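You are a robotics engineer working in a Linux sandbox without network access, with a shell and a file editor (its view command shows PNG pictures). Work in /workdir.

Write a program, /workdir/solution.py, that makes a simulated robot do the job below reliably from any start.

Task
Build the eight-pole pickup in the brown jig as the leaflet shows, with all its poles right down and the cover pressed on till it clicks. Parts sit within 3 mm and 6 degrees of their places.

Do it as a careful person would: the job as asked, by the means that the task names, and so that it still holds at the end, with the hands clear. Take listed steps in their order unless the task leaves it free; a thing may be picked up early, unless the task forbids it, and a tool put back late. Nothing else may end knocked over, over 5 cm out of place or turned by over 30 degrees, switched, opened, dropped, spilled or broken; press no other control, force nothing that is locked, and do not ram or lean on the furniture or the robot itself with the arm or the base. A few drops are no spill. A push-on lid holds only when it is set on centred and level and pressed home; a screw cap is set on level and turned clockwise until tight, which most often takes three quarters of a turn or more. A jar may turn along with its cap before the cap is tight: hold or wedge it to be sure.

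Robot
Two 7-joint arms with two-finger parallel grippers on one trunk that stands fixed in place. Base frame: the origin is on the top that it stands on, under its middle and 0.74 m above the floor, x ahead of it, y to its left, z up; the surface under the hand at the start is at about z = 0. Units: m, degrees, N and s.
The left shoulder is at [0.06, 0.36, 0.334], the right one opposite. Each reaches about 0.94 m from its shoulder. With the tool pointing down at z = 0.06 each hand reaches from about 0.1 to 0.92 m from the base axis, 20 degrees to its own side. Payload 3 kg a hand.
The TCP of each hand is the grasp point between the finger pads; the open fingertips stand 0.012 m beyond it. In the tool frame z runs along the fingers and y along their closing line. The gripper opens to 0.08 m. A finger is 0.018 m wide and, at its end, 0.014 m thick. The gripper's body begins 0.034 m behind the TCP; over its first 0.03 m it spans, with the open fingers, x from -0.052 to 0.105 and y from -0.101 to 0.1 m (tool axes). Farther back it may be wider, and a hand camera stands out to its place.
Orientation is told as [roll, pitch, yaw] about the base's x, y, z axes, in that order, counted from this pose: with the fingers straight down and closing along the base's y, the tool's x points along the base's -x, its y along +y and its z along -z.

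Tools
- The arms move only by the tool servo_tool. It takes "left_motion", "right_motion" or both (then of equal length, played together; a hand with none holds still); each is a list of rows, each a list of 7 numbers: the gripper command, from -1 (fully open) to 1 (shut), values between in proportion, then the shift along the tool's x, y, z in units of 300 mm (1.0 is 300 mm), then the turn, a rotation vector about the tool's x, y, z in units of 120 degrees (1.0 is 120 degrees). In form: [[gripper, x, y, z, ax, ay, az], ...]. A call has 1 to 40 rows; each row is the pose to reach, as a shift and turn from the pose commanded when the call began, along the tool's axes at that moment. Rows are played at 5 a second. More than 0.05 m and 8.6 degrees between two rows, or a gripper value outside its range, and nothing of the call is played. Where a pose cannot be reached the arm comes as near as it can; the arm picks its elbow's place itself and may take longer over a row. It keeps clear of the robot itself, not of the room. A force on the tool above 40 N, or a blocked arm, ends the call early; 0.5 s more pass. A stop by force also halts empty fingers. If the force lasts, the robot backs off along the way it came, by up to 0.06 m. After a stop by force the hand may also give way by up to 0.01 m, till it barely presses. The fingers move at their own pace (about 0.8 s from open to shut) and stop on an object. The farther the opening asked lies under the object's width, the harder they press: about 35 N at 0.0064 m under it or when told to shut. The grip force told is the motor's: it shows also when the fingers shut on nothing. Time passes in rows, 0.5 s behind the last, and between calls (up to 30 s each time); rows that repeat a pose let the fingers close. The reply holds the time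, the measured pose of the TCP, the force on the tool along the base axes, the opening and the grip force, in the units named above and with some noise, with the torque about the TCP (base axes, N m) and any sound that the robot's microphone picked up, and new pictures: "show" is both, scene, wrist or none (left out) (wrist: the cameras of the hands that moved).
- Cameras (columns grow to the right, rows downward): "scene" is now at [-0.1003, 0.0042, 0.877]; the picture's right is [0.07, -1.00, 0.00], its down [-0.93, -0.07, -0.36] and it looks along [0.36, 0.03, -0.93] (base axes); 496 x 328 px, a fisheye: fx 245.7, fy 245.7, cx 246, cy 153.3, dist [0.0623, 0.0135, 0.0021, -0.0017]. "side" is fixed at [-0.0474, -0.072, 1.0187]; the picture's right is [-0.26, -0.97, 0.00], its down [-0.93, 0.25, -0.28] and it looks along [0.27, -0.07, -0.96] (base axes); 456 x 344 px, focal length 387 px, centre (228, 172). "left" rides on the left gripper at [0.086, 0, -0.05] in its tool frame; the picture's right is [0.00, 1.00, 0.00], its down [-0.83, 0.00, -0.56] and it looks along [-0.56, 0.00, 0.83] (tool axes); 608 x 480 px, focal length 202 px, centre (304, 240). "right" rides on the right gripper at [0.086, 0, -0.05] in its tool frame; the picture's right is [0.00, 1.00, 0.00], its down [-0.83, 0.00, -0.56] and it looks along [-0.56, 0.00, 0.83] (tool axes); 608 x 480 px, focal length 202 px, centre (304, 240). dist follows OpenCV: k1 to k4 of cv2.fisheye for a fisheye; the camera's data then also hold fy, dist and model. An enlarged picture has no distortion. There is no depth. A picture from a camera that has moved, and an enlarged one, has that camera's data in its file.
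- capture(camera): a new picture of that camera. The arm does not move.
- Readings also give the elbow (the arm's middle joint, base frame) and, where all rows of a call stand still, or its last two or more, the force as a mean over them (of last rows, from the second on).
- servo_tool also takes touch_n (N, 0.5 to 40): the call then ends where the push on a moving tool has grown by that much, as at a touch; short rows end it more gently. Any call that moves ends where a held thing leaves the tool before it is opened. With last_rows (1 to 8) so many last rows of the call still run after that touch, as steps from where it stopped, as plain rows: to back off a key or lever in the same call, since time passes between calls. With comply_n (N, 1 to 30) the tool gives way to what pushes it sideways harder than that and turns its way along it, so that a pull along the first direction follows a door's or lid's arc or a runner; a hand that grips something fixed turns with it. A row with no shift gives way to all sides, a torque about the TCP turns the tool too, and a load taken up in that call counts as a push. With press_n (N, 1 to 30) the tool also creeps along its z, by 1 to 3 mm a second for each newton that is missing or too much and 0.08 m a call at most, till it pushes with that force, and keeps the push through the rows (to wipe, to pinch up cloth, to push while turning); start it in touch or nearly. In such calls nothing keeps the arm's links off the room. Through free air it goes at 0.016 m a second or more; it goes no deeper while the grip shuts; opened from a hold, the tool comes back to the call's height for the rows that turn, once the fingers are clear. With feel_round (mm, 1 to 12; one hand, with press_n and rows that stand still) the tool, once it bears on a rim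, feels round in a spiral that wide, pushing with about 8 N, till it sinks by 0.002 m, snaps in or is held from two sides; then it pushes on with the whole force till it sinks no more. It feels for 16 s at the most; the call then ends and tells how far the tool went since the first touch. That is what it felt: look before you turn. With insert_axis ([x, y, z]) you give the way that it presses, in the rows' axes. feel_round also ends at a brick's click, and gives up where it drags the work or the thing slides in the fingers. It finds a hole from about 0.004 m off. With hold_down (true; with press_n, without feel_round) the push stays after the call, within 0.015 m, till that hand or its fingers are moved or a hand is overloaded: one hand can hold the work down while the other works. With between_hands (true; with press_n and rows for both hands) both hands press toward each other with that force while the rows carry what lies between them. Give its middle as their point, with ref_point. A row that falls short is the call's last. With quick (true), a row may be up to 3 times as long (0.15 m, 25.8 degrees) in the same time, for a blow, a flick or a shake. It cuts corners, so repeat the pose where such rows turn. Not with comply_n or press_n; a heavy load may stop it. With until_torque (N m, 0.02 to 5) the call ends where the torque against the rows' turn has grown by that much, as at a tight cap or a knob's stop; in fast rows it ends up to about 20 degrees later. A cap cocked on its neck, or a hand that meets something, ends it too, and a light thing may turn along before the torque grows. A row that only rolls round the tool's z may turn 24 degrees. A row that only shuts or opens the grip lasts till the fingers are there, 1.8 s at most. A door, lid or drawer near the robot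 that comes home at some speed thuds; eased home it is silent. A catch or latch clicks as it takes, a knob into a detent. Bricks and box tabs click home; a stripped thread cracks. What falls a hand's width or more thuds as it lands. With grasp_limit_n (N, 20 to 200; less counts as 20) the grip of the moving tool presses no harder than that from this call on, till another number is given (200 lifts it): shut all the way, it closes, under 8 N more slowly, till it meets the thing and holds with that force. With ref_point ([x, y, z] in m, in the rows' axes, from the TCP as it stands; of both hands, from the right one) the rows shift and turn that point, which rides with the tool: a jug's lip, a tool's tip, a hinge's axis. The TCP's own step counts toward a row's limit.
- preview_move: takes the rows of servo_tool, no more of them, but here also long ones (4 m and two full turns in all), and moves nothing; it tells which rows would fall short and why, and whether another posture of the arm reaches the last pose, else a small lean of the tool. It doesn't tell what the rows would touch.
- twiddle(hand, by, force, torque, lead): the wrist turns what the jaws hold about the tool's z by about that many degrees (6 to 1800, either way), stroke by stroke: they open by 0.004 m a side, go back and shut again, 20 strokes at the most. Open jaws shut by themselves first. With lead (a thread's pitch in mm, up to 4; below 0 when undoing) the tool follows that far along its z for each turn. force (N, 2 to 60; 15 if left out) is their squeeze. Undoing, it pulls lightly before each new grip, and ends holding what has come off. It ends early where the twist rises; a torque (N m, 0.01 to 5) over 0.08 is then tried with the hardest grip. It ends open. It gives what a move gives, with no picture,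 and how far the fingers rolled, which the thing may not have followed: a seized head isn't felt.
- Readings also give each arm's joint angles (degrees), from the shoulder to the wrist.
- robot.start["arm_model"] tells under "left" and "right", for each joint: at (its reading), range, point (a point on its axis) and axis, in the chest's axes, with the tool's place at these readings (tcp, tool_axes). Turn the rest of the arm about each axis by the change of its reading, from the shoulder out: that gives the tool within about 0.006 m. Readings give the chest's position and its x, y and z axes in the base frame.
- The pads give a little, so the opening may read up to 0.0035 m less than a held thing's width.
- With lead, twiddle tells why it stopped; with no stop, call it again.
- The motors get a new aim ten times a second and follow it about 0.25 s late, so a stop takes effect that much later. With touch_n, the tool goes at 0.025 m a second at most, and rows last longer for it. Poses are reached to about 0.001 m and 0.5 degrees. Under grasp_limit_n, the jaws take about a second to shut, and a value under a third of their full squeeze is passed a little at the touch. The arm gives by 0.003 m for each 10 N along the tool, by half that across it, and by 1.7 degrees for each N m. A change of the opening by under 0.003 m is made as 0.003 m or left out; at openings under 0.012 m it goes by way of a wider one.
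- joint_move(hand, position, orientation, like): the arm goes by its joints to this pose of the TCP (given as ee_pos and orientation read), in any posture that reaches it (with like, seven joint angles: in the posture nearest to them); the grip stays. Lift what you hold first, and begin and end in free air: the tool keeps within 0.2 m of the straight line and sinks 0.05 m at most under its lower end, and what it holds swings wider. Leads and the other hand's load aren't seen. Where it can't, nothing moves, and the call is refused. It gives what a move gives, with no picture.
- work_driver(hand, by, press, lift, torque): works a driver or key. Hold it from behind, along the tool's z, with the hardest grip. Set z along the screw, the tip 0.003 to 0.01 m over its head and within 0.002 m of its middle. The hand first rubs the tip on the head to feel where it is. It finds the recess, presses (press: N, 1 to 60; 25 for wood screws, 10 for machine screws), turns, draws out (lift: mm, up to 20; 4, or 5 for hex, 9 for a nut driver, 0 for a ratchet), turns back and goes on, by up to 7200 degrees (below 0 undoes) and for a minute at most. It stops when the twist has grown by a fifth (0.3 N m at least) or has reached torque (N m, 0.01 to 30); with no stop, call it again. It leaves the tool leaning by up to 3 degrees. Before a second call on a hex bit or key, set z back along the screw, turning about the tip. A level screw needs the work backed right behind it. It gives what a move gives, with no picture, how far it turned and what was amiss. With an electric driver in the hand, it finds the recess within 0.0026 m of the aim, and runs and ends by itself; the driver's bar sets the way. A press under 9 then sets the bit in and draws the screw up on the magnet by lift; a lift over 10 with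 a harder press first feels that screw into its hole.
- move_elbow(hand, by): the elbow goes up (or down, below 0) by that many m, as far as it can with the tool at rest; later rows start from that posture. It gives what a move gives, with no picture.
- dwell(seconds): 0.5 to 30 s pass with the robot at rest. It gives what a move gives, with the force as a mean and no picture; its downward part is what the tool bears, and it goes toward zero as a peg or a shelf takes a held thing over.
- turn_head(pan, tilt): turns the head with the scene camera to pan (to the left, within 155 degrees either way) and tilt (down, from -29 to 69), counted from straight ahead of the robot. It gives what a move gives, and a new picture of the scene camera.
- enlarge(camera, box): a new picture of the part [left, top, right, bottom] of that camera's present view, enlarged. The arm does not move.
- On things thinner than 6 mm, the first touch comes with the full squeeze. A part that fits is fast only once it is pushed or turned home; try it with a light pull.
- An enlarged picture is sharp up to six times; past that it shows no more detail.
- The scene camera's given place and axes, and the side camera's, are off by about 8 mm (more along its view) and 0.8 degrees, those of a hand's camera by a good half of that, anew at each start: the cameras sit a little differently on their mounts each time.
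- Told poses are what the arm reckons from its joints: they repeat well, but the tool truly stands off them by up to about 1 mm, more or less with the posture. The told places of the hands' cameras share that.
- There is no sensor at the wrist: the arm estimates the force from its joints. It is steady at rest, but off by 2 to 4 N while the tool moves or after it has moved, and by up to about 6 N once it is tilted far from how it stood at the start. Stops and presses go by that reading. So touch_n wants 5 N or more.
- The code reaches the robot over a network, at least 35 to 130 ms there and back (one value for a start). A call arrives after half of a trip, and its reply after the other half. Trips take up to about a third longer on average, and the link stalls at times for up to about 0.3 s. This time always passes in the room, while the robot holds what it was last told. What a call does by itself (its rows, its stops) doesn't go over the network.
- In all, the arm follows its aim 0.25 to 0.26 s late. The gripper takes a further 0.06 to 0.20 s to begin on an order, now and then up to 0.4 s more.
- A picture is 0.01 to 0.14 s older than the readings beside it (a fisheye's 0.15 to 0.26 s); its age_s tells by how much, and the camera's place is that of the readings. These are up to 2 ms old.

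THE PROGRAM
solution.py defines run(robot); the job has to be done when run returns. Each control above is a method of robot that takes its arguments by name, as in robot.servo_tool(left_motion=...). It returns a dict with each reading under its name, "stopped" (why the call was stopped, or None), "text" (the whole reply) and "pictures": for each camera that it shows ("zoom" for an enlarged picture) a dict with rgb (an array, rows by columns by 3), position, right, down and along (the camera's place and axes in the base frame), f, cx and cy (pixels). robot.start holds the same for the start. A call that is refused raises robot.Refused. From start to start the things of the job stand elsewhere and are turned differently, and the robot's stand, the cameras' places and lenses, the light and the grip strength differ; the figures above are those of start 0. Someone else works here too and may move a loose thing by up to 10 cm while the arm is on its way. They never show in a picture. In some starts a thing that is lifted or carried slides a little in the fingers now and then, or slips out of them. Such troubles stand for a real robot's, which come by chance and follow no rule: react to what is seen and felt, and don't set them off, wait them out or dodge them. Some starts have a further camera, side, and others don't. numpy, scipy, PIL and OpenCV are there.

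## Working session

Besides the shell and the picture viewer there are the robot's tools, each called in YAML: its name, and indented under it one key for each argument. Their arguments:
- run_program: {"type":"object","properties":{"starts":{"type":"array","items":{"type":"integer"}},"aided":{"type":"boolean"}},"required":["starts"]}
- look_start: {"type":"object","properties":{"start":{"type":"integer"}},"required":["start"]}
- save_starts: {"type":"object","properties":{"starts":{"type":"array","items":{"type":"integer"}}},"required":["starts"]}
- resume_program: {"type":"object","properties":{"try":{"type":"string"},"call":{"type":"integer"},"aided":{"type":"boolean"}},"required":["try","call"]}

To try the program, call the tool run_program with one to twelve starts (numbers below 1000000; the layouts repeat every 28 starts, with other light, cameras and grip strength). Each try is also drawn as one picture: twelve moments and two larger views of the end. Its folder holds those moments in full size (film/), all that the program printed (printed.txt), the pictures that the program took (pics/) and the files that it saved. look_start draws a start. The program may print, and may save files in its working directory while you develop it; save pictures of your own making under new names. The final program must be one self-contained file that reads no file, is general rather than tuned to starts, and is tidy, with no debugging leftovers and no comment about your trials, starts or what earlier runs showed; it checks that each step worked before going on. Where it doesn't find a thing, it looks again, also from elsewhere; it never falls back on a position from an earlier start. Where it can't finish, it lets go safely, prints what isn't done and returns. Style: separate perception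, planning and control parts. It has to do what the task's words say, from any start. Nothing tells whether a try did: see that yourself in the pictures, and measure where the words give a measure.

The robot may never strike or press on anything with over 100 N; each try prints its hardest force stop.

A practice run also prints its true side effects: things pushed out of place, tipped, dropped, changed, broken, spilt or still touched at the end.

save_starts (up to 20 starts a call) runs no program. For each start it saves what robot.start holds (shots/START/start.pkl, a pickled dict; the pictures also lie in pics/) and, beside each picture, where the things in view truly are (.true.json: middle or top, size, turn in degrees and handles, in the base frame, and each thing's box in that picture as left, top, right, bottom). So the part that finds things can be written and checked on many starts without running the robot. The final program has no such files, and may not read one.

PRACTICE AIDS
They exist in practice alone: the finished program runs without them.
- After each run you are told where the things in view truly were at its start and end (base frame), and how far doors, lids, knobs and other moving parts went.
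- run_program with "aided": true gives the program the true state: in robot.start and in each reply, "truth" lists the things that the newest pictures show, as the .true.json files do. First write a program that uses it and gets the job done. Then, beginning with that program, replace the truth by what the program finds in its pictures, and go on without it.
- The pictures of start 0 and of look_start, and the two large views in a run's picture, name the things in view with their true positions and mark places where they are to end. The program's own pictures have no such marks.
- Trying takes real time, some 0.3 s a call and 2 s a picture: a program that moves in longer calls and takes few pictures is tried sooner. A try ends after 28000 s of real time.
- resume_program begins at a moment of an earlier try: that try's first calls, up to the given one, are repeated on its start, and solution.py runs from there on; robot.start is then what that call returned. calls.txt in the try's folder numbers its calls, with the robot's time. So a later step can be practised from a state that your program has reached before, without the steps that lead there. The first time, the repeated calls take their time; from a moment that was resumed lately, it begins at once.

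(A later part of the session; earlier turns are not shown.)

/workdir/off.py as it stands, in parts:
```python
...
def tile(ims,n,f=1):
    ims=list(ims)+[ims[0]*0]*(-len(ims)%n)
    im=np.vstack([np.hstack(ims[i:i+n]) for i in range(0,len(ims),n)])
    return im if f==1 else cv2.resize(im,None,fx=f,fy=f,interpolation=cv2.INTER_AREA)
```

run_program:
  starts: [186,187,188,189,190,191,192,193,194,195,196,197]

```text
start 186: the program ran to its end; ended at 426 s after 364 calls; force stops 0; side effects: none; picture: runs/040_start186/film.png
truly, at the start (base frame, m): brass baseplate middle [0.231, -0.081, 0.009], turned -103.0 degrees; flat ceramic magnet middle [0.23, -0.356, 0.003], turned 7.0 degrees; wound copper coil middle [0.253, -0.255, 0.006], turned 135.0 degrees; wound copper coil middle [0.414, -0.061, 0.006], turned 96.0 degrees; steel pole piece middle [0.33, -0.281, 0.012], turned -111.0 degrees; steel pole piece middle [0.278, -0.181, 0.012], turned -112.0 degrees; steel pole piece middle [0.236, -0.342, 0.012], turned 145.0 degrees; steel pole piece middle [0.4, -0.156, 0.012], turned 141.0 degrees; cream pickup cover middle [0.333, -0.092, 0.008], turned 4.0 degrees; pickup leaflet middle [0.59, -0.237, 0.133], turned -89.0 degrees; boxed tuner set middle [0.3, -0.575, 0.017], turned -90.0 degrees; boxed pickup middle [0.225, -0.46, 0.018], turned 0.0 degrees; carton leaflet middle [0.504, -0.72, 0.133], turned -90.0 degrees; boxed knob set middle [0.3, -0.7, 0.015], turned -90.0 degrees; brown shipping carton left top flap middle [0.2, -0.6, 0.008], turned to 0.0 degrees (shut 90.0, open 0.0); brown shipping carton front top flap middle [0.204, -0.63, 0.002], turned to 0.0 degrees (shut 90.0, open 0.0)
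truly, at the end (base frame, m): brass baseplate middle [0.326, -0.196, 0.023], turned -90.0 degrees; flat ceramic magnet middle [0.326, -0.196, 0.019], turned 90.0 degrees; wound copper coil middle [0.314, -0.196, 0.028], turned 90.0 degrees; wound copper coil middle [0.338, -0.196, 0.028], turned 90.0 degrees; steel pole piece middle [0.337, -0.168, 0.028], turned 145.0 degrees; steel pole piece middle [0.314, -0.206, 0.028], turned -112.0 degrees; steel pole piece middle [0.337, -0.205, 0.028], turned -90.0 degrees; steel pole piece middle [0.338, -0.224, 0.028], turned 140.0 degrees; steel pole piece middle [0.315, -0.168, 0.028], turned -112.0 degrees; steel pole piece middle [0.314, -0.225, 0.028], turned 174.0 degrees; steel pole piece middle [0.338, -0.186, 0.028], turned -89.0 degrees; steel pole piece middle [0.314, -0.187, 0.028], turned 140.0 degrees; cream pickup cover middle [0.326, -0.196, 0.029], turned -91.0 degrees; pickup leaflet middle [0.59, -0.237, 0.133], turned -89.0 degrees; brown shipping carton back top flap middle [0.204, -0.78, 0.011], turned to 0.0 degrees (shut 90.0, open 0.0); boxed bridge middle [0.3, -0.82, 0.014], turned -90.0 degrees
truly, parts that move: brown shipping carton left top flap turns from 90 (shut) to 0 (open) degrees: 0 at the start, 0 to 0 on the way, 0 at the end; brown shipping carton front top flap turns from 90 (shut) to 0 (open) degrees: 0 at the start, 0 to 0 on the way, 0 at the end; brown shipping carton back top flap turns from 90 (shut) to 0 (open) degrees: 0 at the start, 0 to 0 on the way, 0 at the end; brown shipping carton left wall turns from 90 (shut) to 0 (open) degrees: 2 at the start, 2 to 2 on the way, 2 at the end
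The pickup is built.

start 187: the program ran to its end; ended at 497 s after 439 calls; force stops 0; side effects: none; picture: runs/040_start187/film.png
truly, at the start (base frame, m): brass baseplate middle [0.193, -0.14, 0.009], turned -91.0 degrees; flat ceramic magnet middle [0.206, -0.289, 0.003], turned 87.0 degrees; wound copper coil middle [0.261, -0.351, 0.006], turned 99.0 degrees; wound copper coil middle [0.403, -0.065, 0.006], turned -62.0 degrees; steel pole piece middle [0.236, -0.068, 0.012], turned 19.0 degrees; steel pole piece middle [0.18, -0.015, 0.012], turned 62.0 degrees; steel pole piece middle [0.279, -0.223, 0.012], turned -38.0 degrees; steel pole piece middle [0.387, -0.408, 0.012], turned -62.0 degrees; steel pole piece middle [0.451, -0.165, 0.012], turned -96.0 degrees; steel pole piece middle [0.218, -0.353, 0.012], turned 35.0 degrees; steel pole piece middle [0.259, -0.193, 0.012], turned 65.0 degrees; cream pickup cover middle [0.307, -0.033, 0.008], turned 3.0 degrees; pickup leaflet middle [0.586, -0.141, 0.133], turned -89.0 degrees; boxed pickup middle [0.225, -0.46, 0.018], turned 0.0 degrees; boxed tuner set middle [0.3, -0.575, 0.017], turned -90.0 degrees; brown shipping carton left top flap middle [0.2, -0.6, 0.008], turned to 0.0 degrees (shut 90.0, open 0.0)
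truly, at the end (base frame, m): brass baseplate middle [0.325, -0.196, 0.023], turned -90.0 degrees; flat ceramic magnet middle [0.325, -0.196, 0.019], turned 89.0 degrees; wound copper coil middle [0.337, -0.196, 0.028], turned 90.0 degrees; wound copper coil middle [0.313, -0.196, 0.028], turned -90.0 degrees; steel pole piece middle [0.313, -0.167, 0.028], turned 13.0 degrees; steel pole piece middle [0.338, -0.187, 0.028], turned -134.0 degrees; steel pole piece middle [0.313, -0.225, 0.028], turned -38.0 degrees; steel pole piece middle [0.337, -0.225, 0.028], turned -63.0 degrees; steel pole piece middle [0.313, -0.187, 0.028], turned -111.0 degrees; steel pole piece middle [0.337, -0.206, 0.028], turned 50.0 degrees; steel pole piece middle [0.313, -0.206, 0.028], turned 65.0 degrees; cream pickup cover middle [0.325, -0.196, 0.029], turned 90.0 degrees; pickup leaflet middle [0.586, -0.141, 0.133], turned -89.0 degrees; brown shipping carton back top flap middle [0.204, -0.78, 0.011], turned to 0.0 degrees (shut 90.0, open 0.0); boxed bridge middle [0.3, -0.82, 0.014], turned -90.0 degrees; boxed knob set middle [0.3, -0.7, 0.015], turned -90.0 degrees
truly, parts that move: brown shipping carton left top flap turns from 90 (shut) to 0 (open) degrees: 0 at the start, 0 to 0 on the way, 0 at the end; brown shipping carton back top flap turns from 90 (shut) to 0 (open) degrees: 0 at the start, 0 to 0 on the way, 0 at the end; brown shipping carton left bottom flap turns from 90 (shut) to 0 (open) degrees: 0 at the start, 0 to 0 on the way, 0 at the end; brown shipping carton left wall turns from 90 (shut) to 0 (open) degrees: 2 at the start, 2 to 2 on the way, 2 at the end
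Setback: a part has slipped from the fingers.
The pickup is built.

start 188: the program ran to its end; ended at 404 s after 352 calls; force stops 0; side effects: none; picture: runs/040_start188/film.png
truly, at the start (base frame, m): brass baseplate middle [0.101, -0.139, 0.009], turned 22.0 degrees; flat ceramic magnet middle [0.185, -0.139, 0.003], turned 108.0 degrees; wound copper coil middle [0.199, -0.314, 0.006], turned -5.0 degrees; wound copper coil middle [0.431, -0.117, 0.006], turned -75.0 degrees; steel pole piece middle [0.319, -0.312, 0.012], turned -151.0 degrees; steel pole piece middle [0.374, -0.115, 0.012], turned 71.0 degrees; steel pole piece middle [0.266, -0.185, 0.012], turned -46.0 degrees; steel pole piece middle [0.349, -0.39, 0.012], turned -110.0 degrees; steel pole piece middle [0.331, -0.275, 0.012], turned -49.0 degrees; steel pole piece middle [0.366, -0.327, 0.012], turned -10.0 degrees; steel pole piece middle [0.372, -0.205, 0.012], turned -163.0 degrees; steel pole piece middle [0.4, -0.018, 0.012], turned 103.0 degrees; cream pickup cover middle [0.289, -0.068, 0.008], turned 128.0 degrees; pickup leaflet middle [0.579, -0.15, 0.133], turned -90.0 degrees; boxed tuner set middle [0.3, -0.575, 0.017], turned -90.0 degrees; boxed pickup middle [0.225, -0.46, 0.018], turned 0.0 degrees
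truly, at the end (base frame, m): brass baseplate middle [0.326, -0.196, 0.023], turned 90.0 degrees; flat ceramic magnet middle [0.325, -0.196, 0.019], turned 90.0 degrees; wound copper coil middle [0.314, -0.196, 0.028], turned 90.0 degrees; wound copper coil middle [0.338, -0.196, 0.028], turned -90.0 degrees; steel pole piece middle [0.314, -0.225, 0.028], turned -149.0 degrees; steel pole piece middle [0.338, -0.187, 0.028], turned 57.0 degrees; steel pole piece middle [0.314, -0.186, 0.028], turned -47.0 degrees; steel pole piece middle [0.338, -0.225, 0.028], turned -111.0 degrees; steel pole piece middle [0.314, -0.206, 0.028], turned -49.0 degrees; steel pole piece middle [0.337, -0.168, 0.028], turned -8.0 degrees; steel pole piece middle [0.314, -0.167, 0.028], turned -163.0 degrees; steel pole piece middle [0.338, -0.206, 0.028], turned 89.0 degrees; cream pickup cover middle [0.326, -0.196, 0.029], turned 90.0 degrees; pickup leaflet middle [0.579, -0.15, 0.133], turned -90.0 degrees; brown shipping carton back top flap middle [0.204, -0.78, 0.011], turned to 0.0 degrees (shut 90.0, open 0.0); boxed bridge middle [0.3, -0.82, 0.014], turned -90.0 degrees
truly, parts that move: brown shipping carton back top flap turns from 90 (shut) to 0 (open) degrees: 0 at the start, 0 to 0 on the way, 0 at the end; brown shipping carton left top flap turns from 90 (shut) to 0 (open) degrees: 0 at the start, 0 to 0 on the way, 0 at the end
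The pickup is built.

start 189: the program ran to its end; ended at 541 s after 400 calls; force stops 0; side effects: none; picture: runs/040_start189/film.png
truly, at the start (base frame, m): brass baseplate middle [0.138, -0.127, 0.009], turned -91.0 degrees; flat ceramic magnet middle [0.339, -0.431, 0.003], turned -58.0 degrees; wound copper coil middle [0.219, -0.38, 0.006], turned -121.0 degrees; wound copper coil middle [0.438, -0.207, 0.006], turned -99.0 degrees; steel pole piece middle [0.188, -0.263, 0.012], turned -172.0 degrees; steel pole piece middle [0.28, -0.428, 0.012], turned 92.0 degrees; steel pole piece middle [0.347, -0.376, 0.012], turned 108.0 degrees; steel pole piece middle [0.187, -0.496, 0.012], turned 78.0 degrees; steel pole piece middle [0.277, -0.459, 0.012], turned 127.0 degrees; steel pole piece middle [0.27, -0.497, 0.012], turned 180.0 degrees; cream pickup cover middle [0.236, -0.189, 0.008], turned 4.0 degrees; brown shipping carton front bottom flap middle [0.026, -0.73, 0.002], turned to 0.0 degrees (shut 90.0, open 0.0); brown shipping carton left bottom flap middle [0.03, -0.7, 0.008], turned to 0.0 degrees (shut 90.0, open 0.0); brown shipping carton left wall middle [0.115, -0.7, 0.008], turned to 2.0 degrees (shut 90.0, open 0.0); pickup leaflet middle [0.579, -0.25, 0.133], turned -90.0 degrees; brown shipping carton back bottom flap middle [0.026, -0.88, 0.011], turned to 0.0 degrees (shut 90.0, open 0.0)
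truly, at the end (base frame, m): brass baseplate middle [0.326, -0.296, 0.023], turned -90.0 degrees; flat ceramic magnet middle [0.326, -0.296, 0.019], turned -90.0 degrees; wound copper coil middle [0.314, -0.296, 0.028], turned -90.0 degrees; wound copper coil middle [0.337, -0.296, 0.028], turned -90.0 degrees; steel pole piece middle [0.314, -0.287, 0.028], turned -156.0 degrees; steel pole piece middle [0.338, -0.268, 0.028], turned 19.0 degrees; steel pole piece middle [0.314, -0.305, 0.028], turned 107.0 degrees; steel pole piece middle [0.314, -0.325, 0.028], turned 108.0 degrees; steel pole piece middle [0.337, -0.305, 0.028], turned 169.0 degrees; steel pole piece middle [0.315, -0.267, 0.028], turned 143.0 degrees; steel pole piece middle [0.337, -0.287, 0.028], turned -120.0 degrees; steel pole piece middle [0.338, -0.325, 0.028], turned 170.0 degrees; cream pickup cover middle [0.326, -0.296, 0.029], turned 90.0 degrees; teal guitar body middle [0.346, 0.121, 0.035], turned -90.0 degrees; pickup leaflet middle [0.579, -0.25, 0.133], turned -90.0 degrees; boxed knob set middle [0.3, -0.8, 0.015], turned -90.0 degrees
truly, parts that move: brown shipping carton front bottom flap turns from 90 (shut) to 0 (open) degrees: 0 at the start, 0 to 0 on the way, 0 at the end; brown shipping carton left bottom flap turns from 90 (shut) to 0 (open) degrees: 0 at the start, 0 to 0 on the way, 0 at the end; brown shipping carton left wall turns from 90 (shut) to 0 (open) degrees: 2 at the start, 2 to 2 on the way, 2 at the end; brown shipping carton back bottom flap turns from 90 (shut) to 0 (open) degrees: 0 at the start, 0 to 0 on the way, 0 at the end; brown shipping carton back wall turns from 90 (shut) to 0 (open) degrees: 178 at the start, 178 to 178 on the way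, 178 at the end; brown shipping carton left top flap turns from 90 (shut) to 0 (open) degrees: 0 at the start, 0 to 0 on the way, 0 at the end; brown shipping carton back top flap turns from 90 (shut) to 0 (open) degrees: 0 at the start, 0 to 0 on the way, 0 at the end
Setback: the pole has to be taken in another way.
The pickup is built.

start 190: the program ran to its end; ended at 532 s after 457 calls; force stops 0; side effects: none; picture: runs/040_start190/film.png
truly, at the start (base frame, m): brass baseplate middle [0.16, -0.07, 0.009], turned 153.0 degrees; flat ceramic magnet middle [0.151, -0.254, 0.003], turned -139.0 degrees; wound copper coil middle [0.227, -0.313, 0.006], turned 101.0 degrees; wound copper coil middle [0.444, -0.115, 0.006], turned -72.0 degrees; steel pole piece middle [0.292, -0.293, 0.012], turned 174.0 degrees; steel pole piece middle [0.324, -0.296, 0.012], turned 44.0 degrees; steel pole piece middle [0.284, -0.324, 0.012], turned 162.0 degrees; steel pole piece middle [0.268, -0.194, 0.012], turned -124.0 degrees; steel pole piece middle [0.382, -0.205, 0.005], turned -73.0 degrees; cream pickup cover middle [0.326, -0.089, 0.008], turned -13.0 degrees; pickup leaflet middle [0.595, -0.11, 0.133], turned -91.0 degrees; carton leaflet middle [0.504, -0.72, 0.133], turned -90.0 degrees; boxed tuner set middle [0.3, -0.575, 0.017], turned -90.0 degrees; boxed pickup middle [0.225, -0.46, 0.018], turned 0.0 degrees; boxed knob set middle [0.3, -0.7, 0.015], turned -90.0 degrees
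truly, at the end (base frame, m): brass baseplate middle [0.326, -0.196, 0.023], turned 90.0 degrees; flat ceramic magnet middle [0.326, -0.196, 0.019], turned -90.0 degrees; wound copper coil middle [0.338, -0.196, 0.028], turned 90.0 degrees; wound copper coil middle [0.314, -0.196, 0.028], turned -90.0 degrees; steel pole piece middle [0.337, -0.168, 0.028], turned 58.0 degrees; steel pole piece middle [0.313, -0.206, 0.028], turned 43.0 degrees; steel pole piece middle [0.338, -0.206, 0.028], turned 161.0 degrees; steel pole piece middle [0.313, -0.225, 0.028], turned -124.0 degrees; steel pole piece middle [0.338, -0.225, 0.028], turned 90.0 degrees; cream pickup cover middle [0.326, -0.196, 0.029], turned -90.0 degrees; pickup leaflet middle [0.595, -0.11, 0.133], turned -91.0 degrees; brown shipping carton back top flap middle [0.204, -0.78, 0.011], turned to 0.0 degrees (shut 90.0, open 0.0); boxed bridge middle [0.3, -0.82, 0.014], turned -90.0 degrees; boxed knob set middle [0.3, -0.7, 0.015], turned -90.0 degrees; brown shipping carton back wall middle [0.115, -0.78, 0.011], turned to 178.0 degrees (shut 90.0, open 0.0)
truly, parts that move: brown shipping carton left top flap turns from 90 (shut) to 0 (open) degrees: 0 at the start, 0 to 0 on the way, 0 at the end; brown shipping carton back top flap turns from 90 (shut) to 0 (open) degrees: 0 at the start, 0 to 0 on the way, 0 at the end; brown shipping carton back wall turns from 90 (shut) to 0 (open) degrees: 178 at the start, 178 to 178 on the way, 178 at the end; brown shipping carton left wall turns from 90 (shut) to 0 (open) degrees: 2 at the start, 2 to 2 on the way, 2 at the end; brown shipping carton front top flap turns from 90 (shut) to 0 (open) degrees: 0 at the start, 0 to 0 on the way, 0 at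 the end
Setback: the pole has not stayed where it was set down.
The pickup is built.

start 191: the program ran to its end; ended at 444 s after 393 calls; force stops 0; side effects: none; picture: runs/040_start191/film.png
truly, at the start (base frame, m): brass baseplate middle [0.221, -0.052, 0.009], turned 35.0 degrees; flat ceramic magnet middle [0.303, -0.343, 0.003], turned 146.0 degrees; wound copper coil middle [0.195, -0.212, 0.006], turned -7.0 degrees; wound copper coil middle [0.423, -0.078, 0.006], turned 71.0 degrees; steel pole piece middle [0.371, -0.171, 0.012], turned 104.0 degrees; steel pole piece middle [0.339, -0.016, 0.012], turned -112.0 degrees; steel pole piece middle [0.357, -0.323, 0.012], turned -166.0 degrees; cream pickup cover middle [0.335, -0.065, 0.008], turned 0.0 degrees; pickup leaflet middle [0.593, -0.122, 0.133], turned -91.0 degrees; hardware leaflet middle [0.614, 0.38, 0.133], turned -90.0 degrees; carton leaflet middle [0.504, -0.72, 0.133], turned -90.0 degrees; boxed tuner set middle [0.3, -0.575, 0.017], turned -90.0 degrees; boxed pickup middle [0.225, -0.46, 0.018], turned 0.0 degrees
truly, at the end (base frame, m): brass baseplate middle [0.325, -0.196, 0.023], turned 90.0 degrees; flat ceramic magnet middle [0.325, -0.196, 0.019], turned 90.0 degrees; wound copper coil middle [0.313, -0.195, 0.028], turned -90.0 degrees; wound copper coil middle [0.337, -0.196, 0.028], turned 90.0 degrees; steel pole piece middle [0.337, -0.187, 0.028], turned -51.0 degrees; steel pole piece middle [0.313, -0.186, 0.028], turned -83.0 degrees; steel pole piece middle [0.337, -0.224, 0.028], turned 45.0 degrees; steel pole piece middle [0.337, -0.206, 0.028], turned 76.0 degrees; steel pole piece middle [0.337, -0.168, 0.028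], turned -112.0 degrees; steel pole piece middle [0.313, -0.224, 0.028], turned -166.0 degrees; steel pole piece middle [0.313, -0.204, 0.028], turned 64.0 degrees; cream pickup cover middle [0.325, -0.196, 0.029], turned -90.0 degrees; pickup leaflet middle [0.593, -0.122, 0.133], turned -91.0 degrees; brown shipping carton back top flap middle [0.204, -0.78, 0.011], turned to 0.0 degrees (shut 90.0, open 0.0); boxed bridge middle [0.3, -0.82, 0.014], turned -90.0 degrees; boxed knob set middle [0.3, -0.7, 0.015], turned -90.0 degrees
truly, parts that move: brown shipping carton left top flap turns from 90 (shut) to 0 (open) degrees: 0 at the start, 0 to 0 on the way, 0 at the end; brown shipping carton front top flap turns from 90 (shut) to 0 (open) degrees: 0 at the start, 0 to 0 on the way, 0 at the end; brown shipping carton left wall turns from 90 (shut) to 0 (open) degrees: 2 at the start, 2 to 2 on the way, 2 at the end; brown shipping carton back top flap turns from 90 (shut) to 0 (open) degrees: 0 at the start, 0 to 0 on the way, 0 at the end; brown shipping carton back wall turns from 90 (shut) to 0 (open) degrees: 178 at the start, 178 to 178 on the way, 178 at the end; brown shipping carton left bottom flap turns from 90 (shut) to 0 (open) degrees: 0 at the start, 0 to 0 on the way, 0 at the end
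Setback: a part has slipped from the fingers.
The pickup is built.

start 192: the program ran to its end; ended at 352 s after 317 calls; force stops 0; side effects: none; picture: runs/040_start192/film.png
truly, at the start (base frame, m): brass baseplate middle [0.221, -0.083, 0.009], turned -100.0 degrees; flat ceramic magnet middle [0.226, -0.255, 0.003], turned 83.0 degrees; wound copper coil middle [0.104, -0.159, 0.006], turned -156.0 degrees; wound copper coil middle [0.317, -0.334, 0.006], turned 31.0 degrees; steel pole piece middle [0.372, -0.119, 0.012], turned -89.0 degrees; steel pole piece middle [0.275, -0.19, 0.012], turned 24.0 degrees; steel pole piece middle [0.422, -0.124, 0.012], turned -84.0 degrees; steel pole piece middle [0.361, -0.272, 0.012], turned -38.0 degrees; cream pickup cover middle [0.353, -0.046, 0.008], turned -10.0 degrees; pickup leaflet middle [0.57, -0.203, 0.133], turned -86.0 degrees; carton leaflet middle [0.504, -0.72, 0.133], turned -90.0 degrees; boxed tuner set middle [0.3, -0.575, 0.017], turned -90.0 degrees; teal guitar body middle [0.346, 0.221, 0.035], turned -90.0 degrees; boxed pickup middle [0.225, -0.46, 0.018], turned 0.0 degrees; boxed knob set middle [0.3, -0.7, 0.015], turned -90.0 degrees; brown shipping carton left top flap middle [0.2, -0.6, 0.008], turned to 0.0 degrees (shut 90.0, open 0.0)
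truly, at the end (base frame, m): brass baseplate middle [0.325, -0.195, 0.023], turned -90.0 degrees; flat ceramic magnet middle [0.326, -0.196, 0.019], turned 90.0 degrees; wound copper coil middle [0.337, -0.195, 0.028], turned -90.0 degrees; wound copper coil middle [0.314, -0.196, 0.028], turned 90.0 degrees; steel pole piece middle [0.313, -0.187, 0.028], turned -89.0 degrees; steel pole piece middle [0.313, -0.168, 0.028], turned 25.0 degrees; steel pole piece middle [0.337, -0.205, 0.028], turned -16.0 degrees; steel pole piece middle [0.337, -0.167, 0.028], turned -73.0 degrees; steel pole piece middle [0.337, -0.186, 0.028], turned -100.0 degrees; steel pole piece middle [0.337, -0.224, 0.028], turned -146.0 degrees; steel pole piece middle [0.314, -0.225, 0.028], turned -38.0 degrees; steel pole piece middle [0.314, -0.206, 0.028], turned 29.0 degrees; cream pickup cover middle [0.325, -0.195, 0.029], turned -90.0 degrees; pickup leaflet middle [0.57, -0.203, 0.133], turned -86.0 degrees; brown shipping carton back top flap middle [0.204, -0.78, 0.011], turned to 0.0 degrees (shut 90.0, open 0.0); boxed bridge middle [0.3, -0.82, 0.014], turned -90.0 degrees
truly, parts that move: brown shipping carton left top flap turns from 90 (shut) to 0 (open) degrees: 0 at the start, 0 to 0 on the way, 0 at the end; brown shipping carton front top flap turns from 90 (shut) to 0 (open) degrees: 0 at the start, 0 to 0 on the way, 0 at the end; brown shipping carton back top flap turns from 90 (shut) to 0 (open) degrees: 0 at the start, 0 to 0 on the way, 0 at the end; brown shipping carton left wall turns from 90 (shut) to 0 (open) degrees: 2 at the start, 2 to 2 on the way, 2 at the end
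The pickup is built.

start 193: the program ran to its end; ended at 519 s after 449 calls; force stops 0; side effects: none; picture: runs/040_start193/film.png
truly, at the start (base frame, m): brass baseplate middle [0.158, -0.141, 0.009], turned -98.0 degrees; flat ceramic magnet middle [0.342, -0.365, 0.003], turned 145.0 degrees; wound copper coil middle [0.082, -0.164, 0.006], turned 73.0 degrees; wound copper coil middle [0.195, -0.059, 0.006], turned 5.0 degrees; steel pole piece middle [0.391, -0.162, 0.005], turned 101.0 degrees; steel pole piece middle [0.24, -0.285, 0.012], turned 109.0 degrees; steel pole piece middle [0.306, -0.412, 0.012], turned 73.0 degrees; steel pole piece middle [0.459, -0.096, 0.012], turned -127.0 degrees; cream pickup cover middle [0.37, -0.074, 0.008], turned 21.0 degrees; boxed tuner set middle [0.3, -0.575, 0.017], turned -90.0 degrees; carton leaflet middle [0.504, -0.72, 0.133], turned -90.0 degrees; pickup leaflet middle [0.593, -0.193, 0.133], turned -90.0 degrees; boxed pickup middle [0.225, -0.46, 0.018], turned 0.0 degrees; boxed knob set middle [0.3, -0.7, 0.015], turned -90.0 degrees; brown shipping carton front top flap middle [0.204, -0.63, 0.002], turned to 0.0 degrees (shut 90.0, open 0.0); boxed bridge middle [0.3, -0.82, 0.014], turned -90.0 degrees
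truly, at the end (base frame, m): brass baseplate middle [0.326, -0.196, 0.023], turned -90.0 degrees; flat ceramic magnet middle [0.326, -0.196, 0.019], turned -90.0 degrees; wound copper coil middle [0.338, -0.196, 0.028], turned 90.0 degrees; wound copper coil middle [0.314, -0.196, 0.028], turned 90.0 degrees; steel pole piece middle [0.314, -0.168, 0.028], turned 130.0 degrees; steel pole piece middle [0.338, -0.224, 0.028], turned 124.0 degrees; steel pole piece middle [0.338, -0.205, 0.028], turned 14.0 degrees; steel pole piece middle [0.313, -0.186, 0.028], turned 96.0 degrees; steel pole piece middle [0.314, -0.224, 0.028], turned 108.0 degrees; steel pole piece middle [0.338, -0.167, 0.028], turned 46.0 degrees; steel pole piece middle [0.338, -0.187, 0.028], turned -141.0 degrees; steel pole piece middle [0.314, -0.205, 0.028], turned -46.0 degrees; cream pickup cover middle [0.326, -0.196, 0.029], turned 90.0 degrees; pickup leaflet middle [0.593, -0.193, 0.133], turned -90.0 degrees; brown shipping carton back top flap middle [0.204, -0.78, 0.011], turned to 0.0 degrees (shut 90.0, open 0.0); boxed bridge middle [0.3, -0.82, 0.014], turned -90.0 degrees
truly, parts that move: brown shipping carton front top flap turns from 90 (shut) to 0 (open) degrees: 0 at the start, 0 to 0 on the way, 0 at the end; brown shipping carton left top flap turns from 90 (shut) to 0 (open) degrees: 0 at the start, 0 to 0 on the way, 0 at the end; brown shipping carton back top flap turns from 90 (shut) to 0 (open) degrees: 0 at the start, 0 to 0 on the way, 0 at the end
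Setback: the magnet is not where it was.
The pickup is built.

start 194: the program ran to its end; ended at 527 s after 453 calls; force stops 0; side effects: none; picture: runs/040_start194/film.png
truly, at the start (base frame, m): brass baseplate middle [0.097, -0.164, 0.009], turned 144.0 degrees; flat ceramic magnet middle [0.241, -0.293, 0.003], turned -107.0 degrees; wound copper coil middle [0.285, -0.363, 0.006], turned 90.0 degrees; wound copper coil middle [0.428, -0.094, 0.006], turned -102.0 degrees; steel pole piece middle [0.279, -0.138, 0.012], turned -100.0 degrees; steel pole piece middle [0.371, -0.23, 0.012], turned 146.0 degrees; steel pole piece middle [0.262, -0.175, 0.012], turned 115.0 degrees; steel pole piece middle [0.359, -0.383, 0.012], turned -55.0 degrees; steel pole piece middle [0.293, -0.109, 0.012], turned -42.0 degrees; steel pole piece middle [0.306, -0.272, 0.012], turned -137.0 degrees; cream pickup cover middle [0.359, -0.067, 0.008], turned 89.0 degrees; pickup leaflet middle [0.579, -0.15, 0.133], turned -90.0 degrees; carton leaflet middle [0.504, -0.72, 0.133], turned -90.0 degrees; boxed tuner set middle [0.3, -0.575, 0.017], turned -90.0 degrees; boxed pickup middle [0.225, -0.46, 0.018], turned 0.0 degrees; boxed knob set middle [0.3, -0.7, 0.015], turned -90.0 degrees
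truly, at the end (base frame, m): brass baseplate middle [0.325, -0.196, 0.023], turned 90.0 degrees; flat ceramic magnet middle [0.325, -0.195, 0.019], turned -90.0 degrees; wound copper coil middle [0.313, -0.196, 0.028], turned 90.0 degrees; wound copper coil middle [0.337, -0.196, 0.028], turned 89.0 degrees; steel pole piece middle [0.338, -0.167, 0.028], turned 85.0 degrees; steel pole piece middle [0.313, -0.187, 0.028], turned -100.0 degrees; steel pole piece middle [0.313, -0.167, 0.028], turned 144.0 degrees; steel pole piece middle [0.337, -0.225, 0.028], turned 135.0 degrees; steel pole piece middle [0.337, -0.206, 0.028], turned -55.0 degrees; steel pole piece middle [0.314, -0.205, 0.028], turned -42.0 degrees; steel pole piece middle [0.313, -0.225, 0.028], turned -137.0 degrees; steel pole piece middle [0.337, -0.187, 0.028], turned -112.0 degrees; cream pickup cover middle [0.325, -0.196, 0.029], turned 90.0 degrees; pickup leaflet middle [0.579, -0.15, 0.133], turned -90.0 degrees; brown shipping carton back top flap middle [0.204, -0.78, 0.011], turned to 0.0 degrees (shut 90.0, open 0.0); boxed bridge middle [0.3, -0.82, 0.014], turned -90.0 degrees
truly, parts that move: brown shipping carton left top flap turns from 90 (shut) to 0 (open) degrees: 0 at the start, 0 to 0 on the way, 0 at the end; brown shipping carton back top flap turns from 90 (shut) to 0 (open) degrees: 0 at the start, 0 to 0 on the way, 0 at the end
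Setback: a part has slipped from the fingers.
The pickup is built.

start 195: the program ran to its end; ended at 384 s after 331 calls; force stops 0; side effects: none; picture: runs/040_start195/film.png
truly, at the start (base frame, m): brass baseplate middle [0.138, -0.041, 0.009], turned 15.0 degrees; flat ceramic magnet middle [0.312, -0.356, 0.003], turned -78.0 degrees; wound copper coil middle [0.216, -0.308, 0.006], turned 79.0 degrees; wound copper coil middle [0.442, -0.091, 0.006], turned -90.0 degrees; steel pole piece middle [0.36, -0.271, 0.012], turned -146.0 degrees; steel pole piece middle [0.273, -0.294, 0.012], turned -137.0 degrees; steel pole piece middle [0.228, -0.175, 0.012], turned 100.0 degrees; steel pole piece middle [0.328, -0.285, 0.012], turned 109.0 degrees; steel pole piece middle [0.463, -0.016, 0.012], turned -51.0 degrees; cream pickup cover middle [0.355, -0.051, 0.008], turned 24.0 degrees; pickup leaflet middle [0.595, -0.117, 0.133], turned -89.0 degrees; boxed pickup middle [0.225, -0.46, 0.018], turned 0.0 degrees; boxed tuner set middle [0.3, -0.575, 0.017], turned -90.0 degrees; carton leaflet middle [0.504, -0.72, 0.133], turned -90.0 degrees; brown shipping carton left top flap middle [0.2, -0.6, 0.008], turned to 0.0 degrees (shut 90.0, open 0.0); boxed knob set middle [0.3, -0.7, 0.015], turned -90.0 degrees
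truly, at the end (base frame, m): brass baseplate middle [0.326, -0.196, 0.023], turned 90.0 degrees; flat ceramic magnet middle [0.326, -0.196, 0.019], turned -90.0 degrees; wound copper coil middle [0.314, -0.196, 0.028], turned 90.0 degrees; wound copper coil middle [0.338, -0.196, 0.028], turned -90.0 degrees; steel pole piece middle [0.338, -0.187, 0.028], turned -159.0 degrees; steel pole piece middle [0.314, -0.225, 0.028], turned -146.0 degrees; steel pole piece middle [0.339, -0.206, 0.028], turned 9.0 degrees; steel pole piece middle [0.315, -0.167, 0.028], turned -121.0 degrees; steel pole piece middle [0.315, -0.186, 0.028], turned 115.0 degrees; steel pole piece middle [0.314, -0.205, 0.028], turned 102.0 degrees; steel pole piece middle [0.338, -0.168, 0.028], turned 44.0 degrees; steel pole piece middle [0.338, -0.225, 0.028], turned -36.0 degrees; cream pickup cover middle [0.326, -0.196, 0.029], turned 90.0 degrees; pickup leaflet middle [0.595, -0.117, 0.133], turned -89.0 degrees; brown shipping carton back top flap middle [0.204, -0.78, 0.011], turned to 0.0 degrees (shut 90.0, open 0.0); boxed bridge middle [0.3, -0.82, 0.014], turned -90.0 degrees
truly, parts that move: brown shipping carton left top flap turns from 90 (shut) to 0 (open) degrees: 0 at the start, 0 to 0 on the way, 0 at the end; brown shipping carton front top flap turns from 90 (shut) to 0 (open) degrees: 0 at the start, 0 to 0 on the way, 0 at the end; brown shipping carton back top flap turns from 90 (shut) to 0 (open) degrees: 0 at the start, 0 to 0 on the way, 0 at the end
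The pickup is built.

start 196: the program ran to its end; ended at 382 s after 327 calls; force stops 0; side effects: none; picture: runs/040_start196/film.png
truly, at the start (base frame, m): brass baseplate middle [0.246, -0.26, 0.009], turned 130.0 degrees; flat ceramic magnet middle [0.143, -0.117, 0.003], turned -122.0 degrees; wound copper coil middle [0.225, -0.043, 0.006], turned 2.0 degrees; wound copper coil middle [0.111, -0.219, 0.006], turned 71.0 degrees; steel pole piece middle [0.341, -0.415, 0.012], turned -29.0 degrees; steel pole piece middle [0.435, -0.035, 0.012], turned -109.0 degrees; steel pole piece middle [0.454, -0.104, 0.012], turned 95.0 degrees; steel pole piece middle [0.281, -0.369, 0.012], turned 123.0 degrees; steel pole piece middle [0.346, -0.313, 0.012], turned 35.0 degrees; steel pole piece middle [0.389, -0.189, 0.012], turned -40.0 degrees; cream pickup cover middle [0.34, -0.066, 0.008], turned -6.0 degrees; pickup leaflet middle [0.581, -0.15, 0.133], turned -90.0 degrees; carton leaflet middle [0.504, -0.72, 0.133], turned -90.0 degrees; boxed tuner set middle [0.3, -0.575, 0.017], turned -90.0 degrees; boxed pickup middle [0.225, -0.46, 0.018], turned 0.0 degrees; boxed knob set middle [0.3, -0.7, 0.015], turned -90.0 degrees
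truly, at the end (base frame, m): brass baseplate middle [0.325, -0.196, 0.023], turned 90.0 degrees; flat ceramic magnet middle [0.326, -0.196, 0.019], turned -90.0 degrees; wound copper coil middle [0.314, -0.196, 0.028], turned 90.0 degrees; wound copper coil middle [0.337, -0.196, 0.028], turned 90.0 degrees; steel pole piece middle [0.337, -0.225, 0.028], turned -29.0 degrees; steel pole piece middle [0.337, -0.206, 0.028], turned -121.0 degrees; steel pole piece middle [0.336, -0.187, 0.028], turned 80.0 degrees; steel pole piece middle [0.337, -0.168, 0.028], turned 137.0 degrees; steel pole piece middle [0.314, -0.187, 0.028], turned -136.0 degrees; steel pole piece middle [0.313, -0.206, 0.028], turned 33.0 degrees; steel pole piece middle [0.314, -0.225, 0.028], turned -169.0 degrees; steel pole piece middle [0.314, -0.168, 0.028], turned -56.0 degrees; cream pickup cover middle [0.325, -0.196, 0.029], turned 89.0 degrees; pickup leaflet middle [0.581, -0.15, 0.133], turned -90.0 degrees; brown shipping carton back top flap middle [0.204, -0.78, 0.011], turned to 0.0 degrees (shut 90.0, open 0.0); boxed bridge middle [0.3, -0.82, 0.014], turned -90.0 degrees
truly, parts that move: brown shipping carton left top flap turns from 90 (shut) to 0 (open) degrees: 0 at the start, 0 to 0 on the way, 0 at the end; brown shipping carton back top flap turns from 90 (shut) to 0 (open) degrees: 0 at the start, 0 to 0 on the way, 0 at the end; brown shipping carton left wall turns from 90 (shut) to 0 (open) degrees: 2 at the start, 2 to 2 on the way, 2 at the end; brown shipping carton left bottom flap turns from 90 (shut) to 0 (open) degrees: 0 at the start, 0 to 0 on the way, 0 at the end
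The pickup is built.

start 197: the program ran to its end; ended at 437 s after 355 calls; force stops 0; side effects: none; picture: runs/040_start197/film.png
truly, at the start (base frame, m): brass baseplate middle [0.159, -0.109, 0.009], turned -99.0 degrees; flat ceramic magnet middle [0.278, -0.283, 0.003], turned -4.0 degrees; wound copper coil middle [0.208, -0.312, 0.006], turned 83.0 degrees; wound copper coil middle [0.452, -0.091, 0.006], turned -78.0 degrees; steel pole piece middle [0.446, -0.021, 0.012], turned -106.0 degrees; steel pole piece middle [0.408, -0.404, 0.012], turned 10.0 degrees; steel pole piece middle [0.372, -0.166, 0.012], turned -8.0 degrees; steel pole piece middle [0.298, -0.382, 0.012], turned -10.0 degrees; steel pole piece middle [0.381, -0.195, 0.012], turned -68.0 degrees; steel pole piece middle [0.373, -0.234, 0.012], turned 77.0 degrees; cream pickup cover middle [0.329, -0.071, 0.008], turned -120.0 degrees; pickup leaflet middle [0.59, -0.14, 0.133], turned -91.0 degrees; boxed pickup middle [0.225, -0.46, 0.018], turned 0.0 degrees; boxed tuner set middle [0.3, -0.575, 0.017], turned -90.0 degrees; brown shipping carton left top flap middle [0.2, -0.6, 0.008], turned to 0.0 degrees (shut 90.0, open 0.0); carton leaflet middle [0.504, -0.72, 0.133], turned -90.0 degrees
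truly, at the end (base frame, m): brass baseplate middle [0.325, -0.196, 0.023], turned -90.0 degrees; flat ceramic magnet middle [0.326, -0.196, 0.019], turned 90.0 degrees; wound copper coil middle [0.313, -0.196, 0.028], turned 90.0 degrees; wound copper coil middle [0.337, -0.195, 0.028], turned -90.0 degrees; steel pole piece middle [0.337, -0.224, 0.028], turned 122.0 degrees; steel pole piece middle [0.337, -0.167, 0.028], turned -136.0 degrees; steel pole piece middle [0.337, -0.205, 0.028], turned 10.0 degrees; steel pole piece middle [0.313, -0.225, 0.028], turned -8.0 degrees; steel pole piece middle [0.337, -0.186, 0.028], turned -10.0 degrees; steel pole piece middle [0.313, -0.187, 0.028], turned -68.0 degrees; steel pole piece middle [0.313, -0.206, 0.028], turned 78.0 degrees; steel pole piece middle [0.313, -0.168, 0.028], turned -15.0 degrees; cream pickup cover middle [0.325, -0.196, 0.029], turned -90.0 degrees; pickup leaflet middle [0.59, -0.14, 0.133], turned -91.0 degrees; brown shipping carton back top flap middle [0.204, -0.78, 0.011], turned to 0.0 degrees (shut 90.0, open 0.0); boxed bridge middle [0.3, -0.82, 0.014], turned -90.0 degrees
truly, parts that move: brown shipping carton left top flap turns from 90 (shut) to 0 (open) degrees: 0 at the start, 0 to 0 on the way, 0 at the end; brown shipping carton back top flap turns from 90 (shut) to 0 (open) degrees: 0 at the start, 0 to 0 on the way, 0 at the end; brown shipping carton left wall turns from 90 (shut) to 0 (open) degrees: 2 at the start, 2 to 2 on the way, 2 at the end
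The pickup is built.
```

View /workdir/runs/040_start190/film.png

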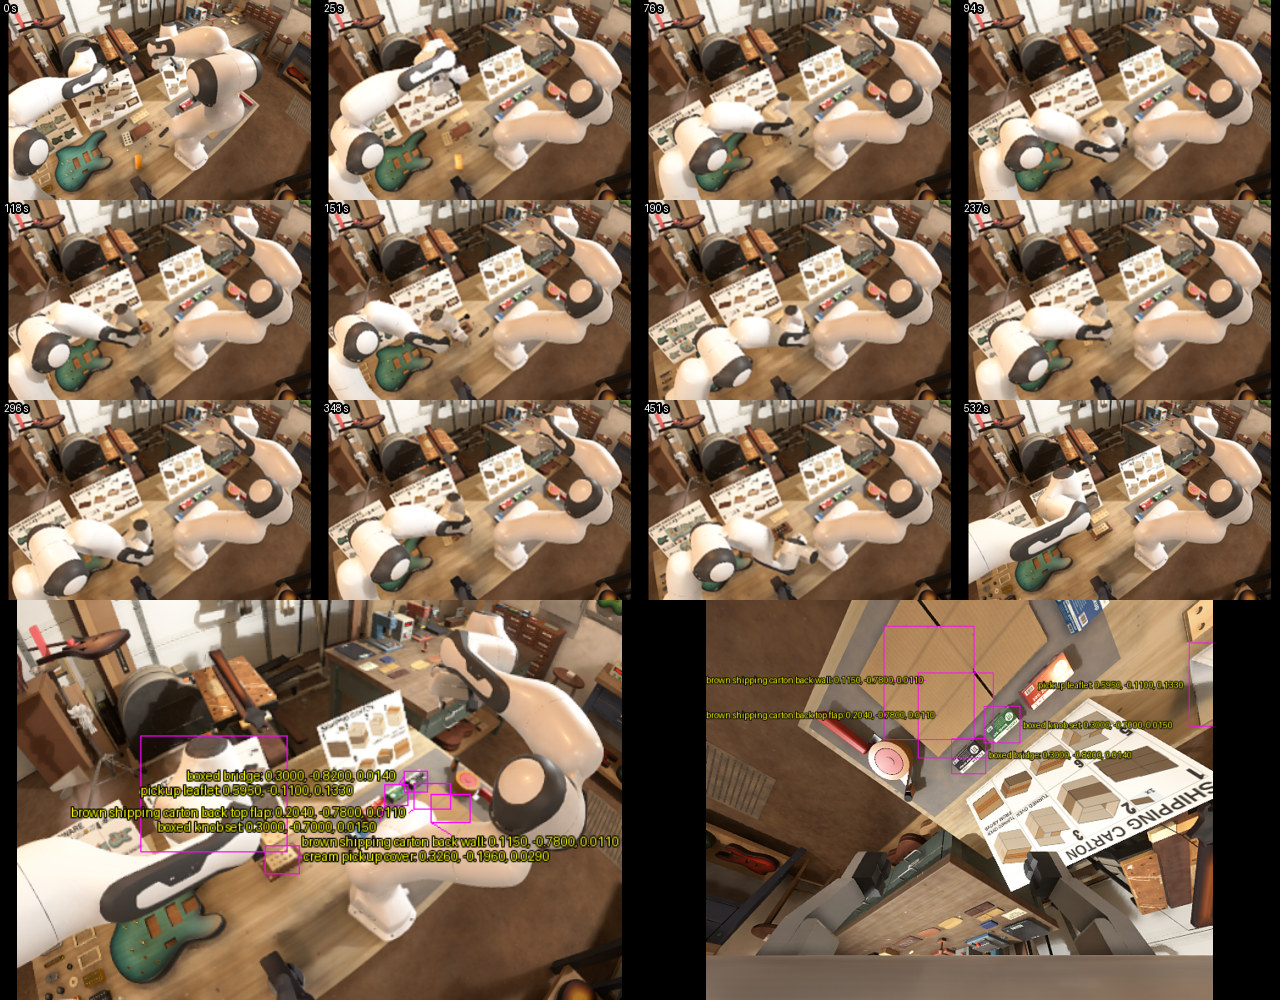

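```bash
cd /workdir; for s in 187 190 191; do ls runs/040_start$s/pics | tail -5; ls runs/040_start$s/film | tail -4; tail -12 runs/040_start$s/calls.txt | cut -c1-160; done
```

```text
462_zoom.png
467_zoom.json
467_zoom.png
468_zoom.json
468_zoom.png
08_276s.png
09_343s.png
10_403s.png
11_497s.png
426 477.2 s enlarge
427 478.6 s servo_tool
428 480.8 s servo_tool
429 481.9 s servo_tool
430 484.1 s servo_tool
431 486.3 s servo_tool
432 488.5 s servo_tool
433 490.9 s servo_tool
434 492.1 s servo_tool
435 493.1 s servo_tool
436 493.3 s preview_move
437 497.2 s servo_tool
475_zoom.png
480_zoom.json
480_zoom.png
481_zoom.json
481_zoom.png
08_296s.png
09_348s.png
10_451s.png
11_532s.png
445 510.2 s servo_tool
446 512.4 s servo_tool
447 514.6 s servo_tool
448 516.8 s servo_tool
449 519.0 s servo_tool
450 521.2 s servo_tool
451 523.0 s servo_tool
452 525.8 s servo_tool
453 527.2 s servo_tool
454 528.5 s servo_tool
455 528.6 s preview_move
456 532.4 s servo_tool
413_zoom.png
417_zoom.json
417_zoom.png
418_zoom.json
418_zoom.png
08_247s.png
09_313s.png
10_389s.png
11_444s.png
382 425.1 s enlarge
383 426.4 s servo_tool
384 428.5 s servo_tool
385 429.6 s servo_tool
386 431.8 s servo_tool
387 434.0 s servo_tool
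388 436.2 s servo_tool
389 438.6 s servo_tool
390 439.8 s servo_tool
391 440.7 s servo_tool
392 440.8 s preview_move
393 444.4 s servo_tool
```

```bash
cd /workdir; cat > t_last.py <<'EOF'
import sys,glob,cv2,off,numpy as np
ims=[]
for d in sys.argv[1:]:
    P=sorted(glob.glob(d+'/pics/*_zoom.png'),key=lambda p:int(p.split('/')[-1].split('_')[0]))
    for p in P[-7:-4]+P[-1:]:
        im=cv2.resize(cv2.imread(p),(456,360),interpolation=cv2.INTER_AREA); cv2.putText(im,d[-3:]+' '+p.split('/')[-1],(4,16),0,.5,(0,255,255),1); ims.append(im)
cv2.imwrite('v/a.png',off.tile(ims,4))
EOF
./py t_last.py runs/040_start187 runs/040_start190 runs/040_start191
```

```text
(no output)
```

View /workdir/v/a.png

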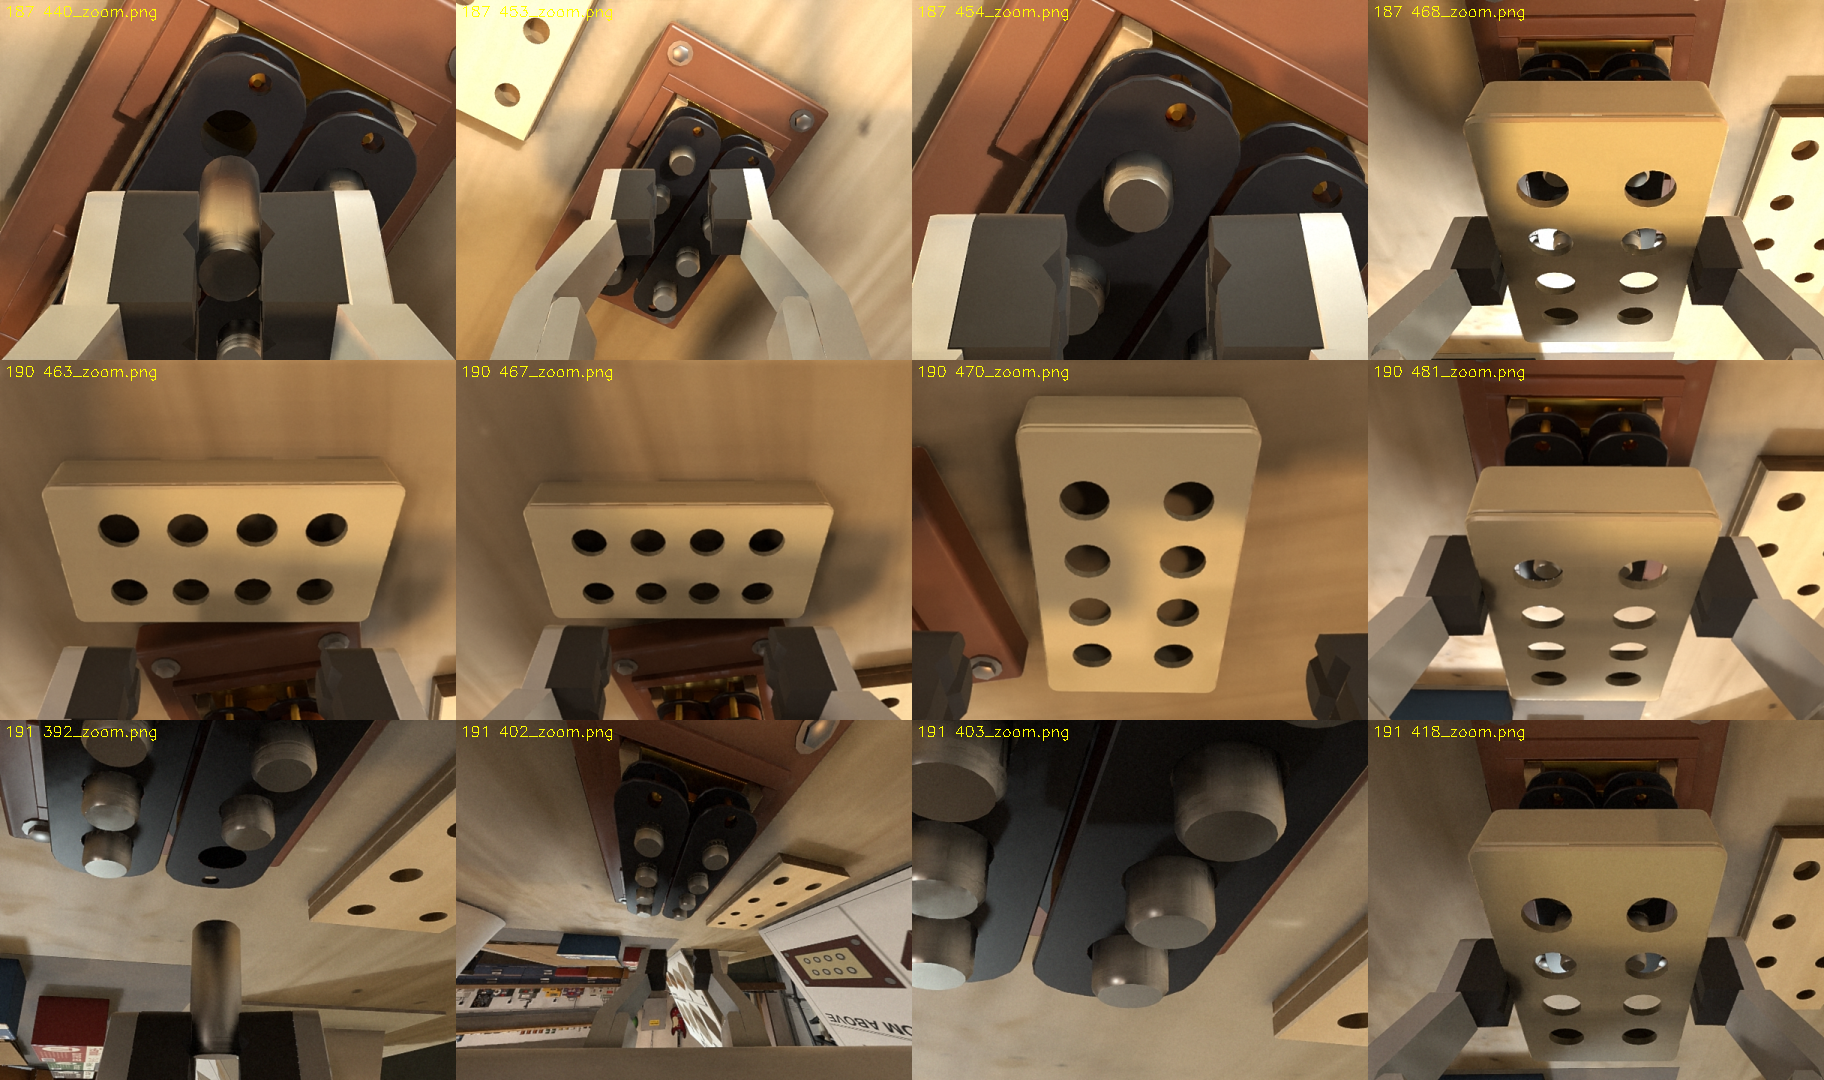

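```bash
cd /workdir; cat > t_last.py <<'EOF'
import sys,glob,cv2,off,numpy as np
ims=[]
for d,a,b in (('runs/040_start190',-13,-7),('runs/040_start187',-14,-8)):
    P=sorted(glob.glob(d+'/pics/*_zoom.png'),key=lambda p:int(p.split('/')[-1].split('_')[0]))
    for p in P[a:b]:
        im=cv2.resize(cv2.imread(p),(456,360),interpolation=cv2.INTER_AREA); cv2.putText(im,d[-3:]+' '+p.split('/')[-1],(4,16),0,.5,(0,255,255),1); ims.append(im)
cv2.imwrite('v/a.png',off.tile(ims,4))
EOF
./py t_last.py
```

```text
(no output)
```

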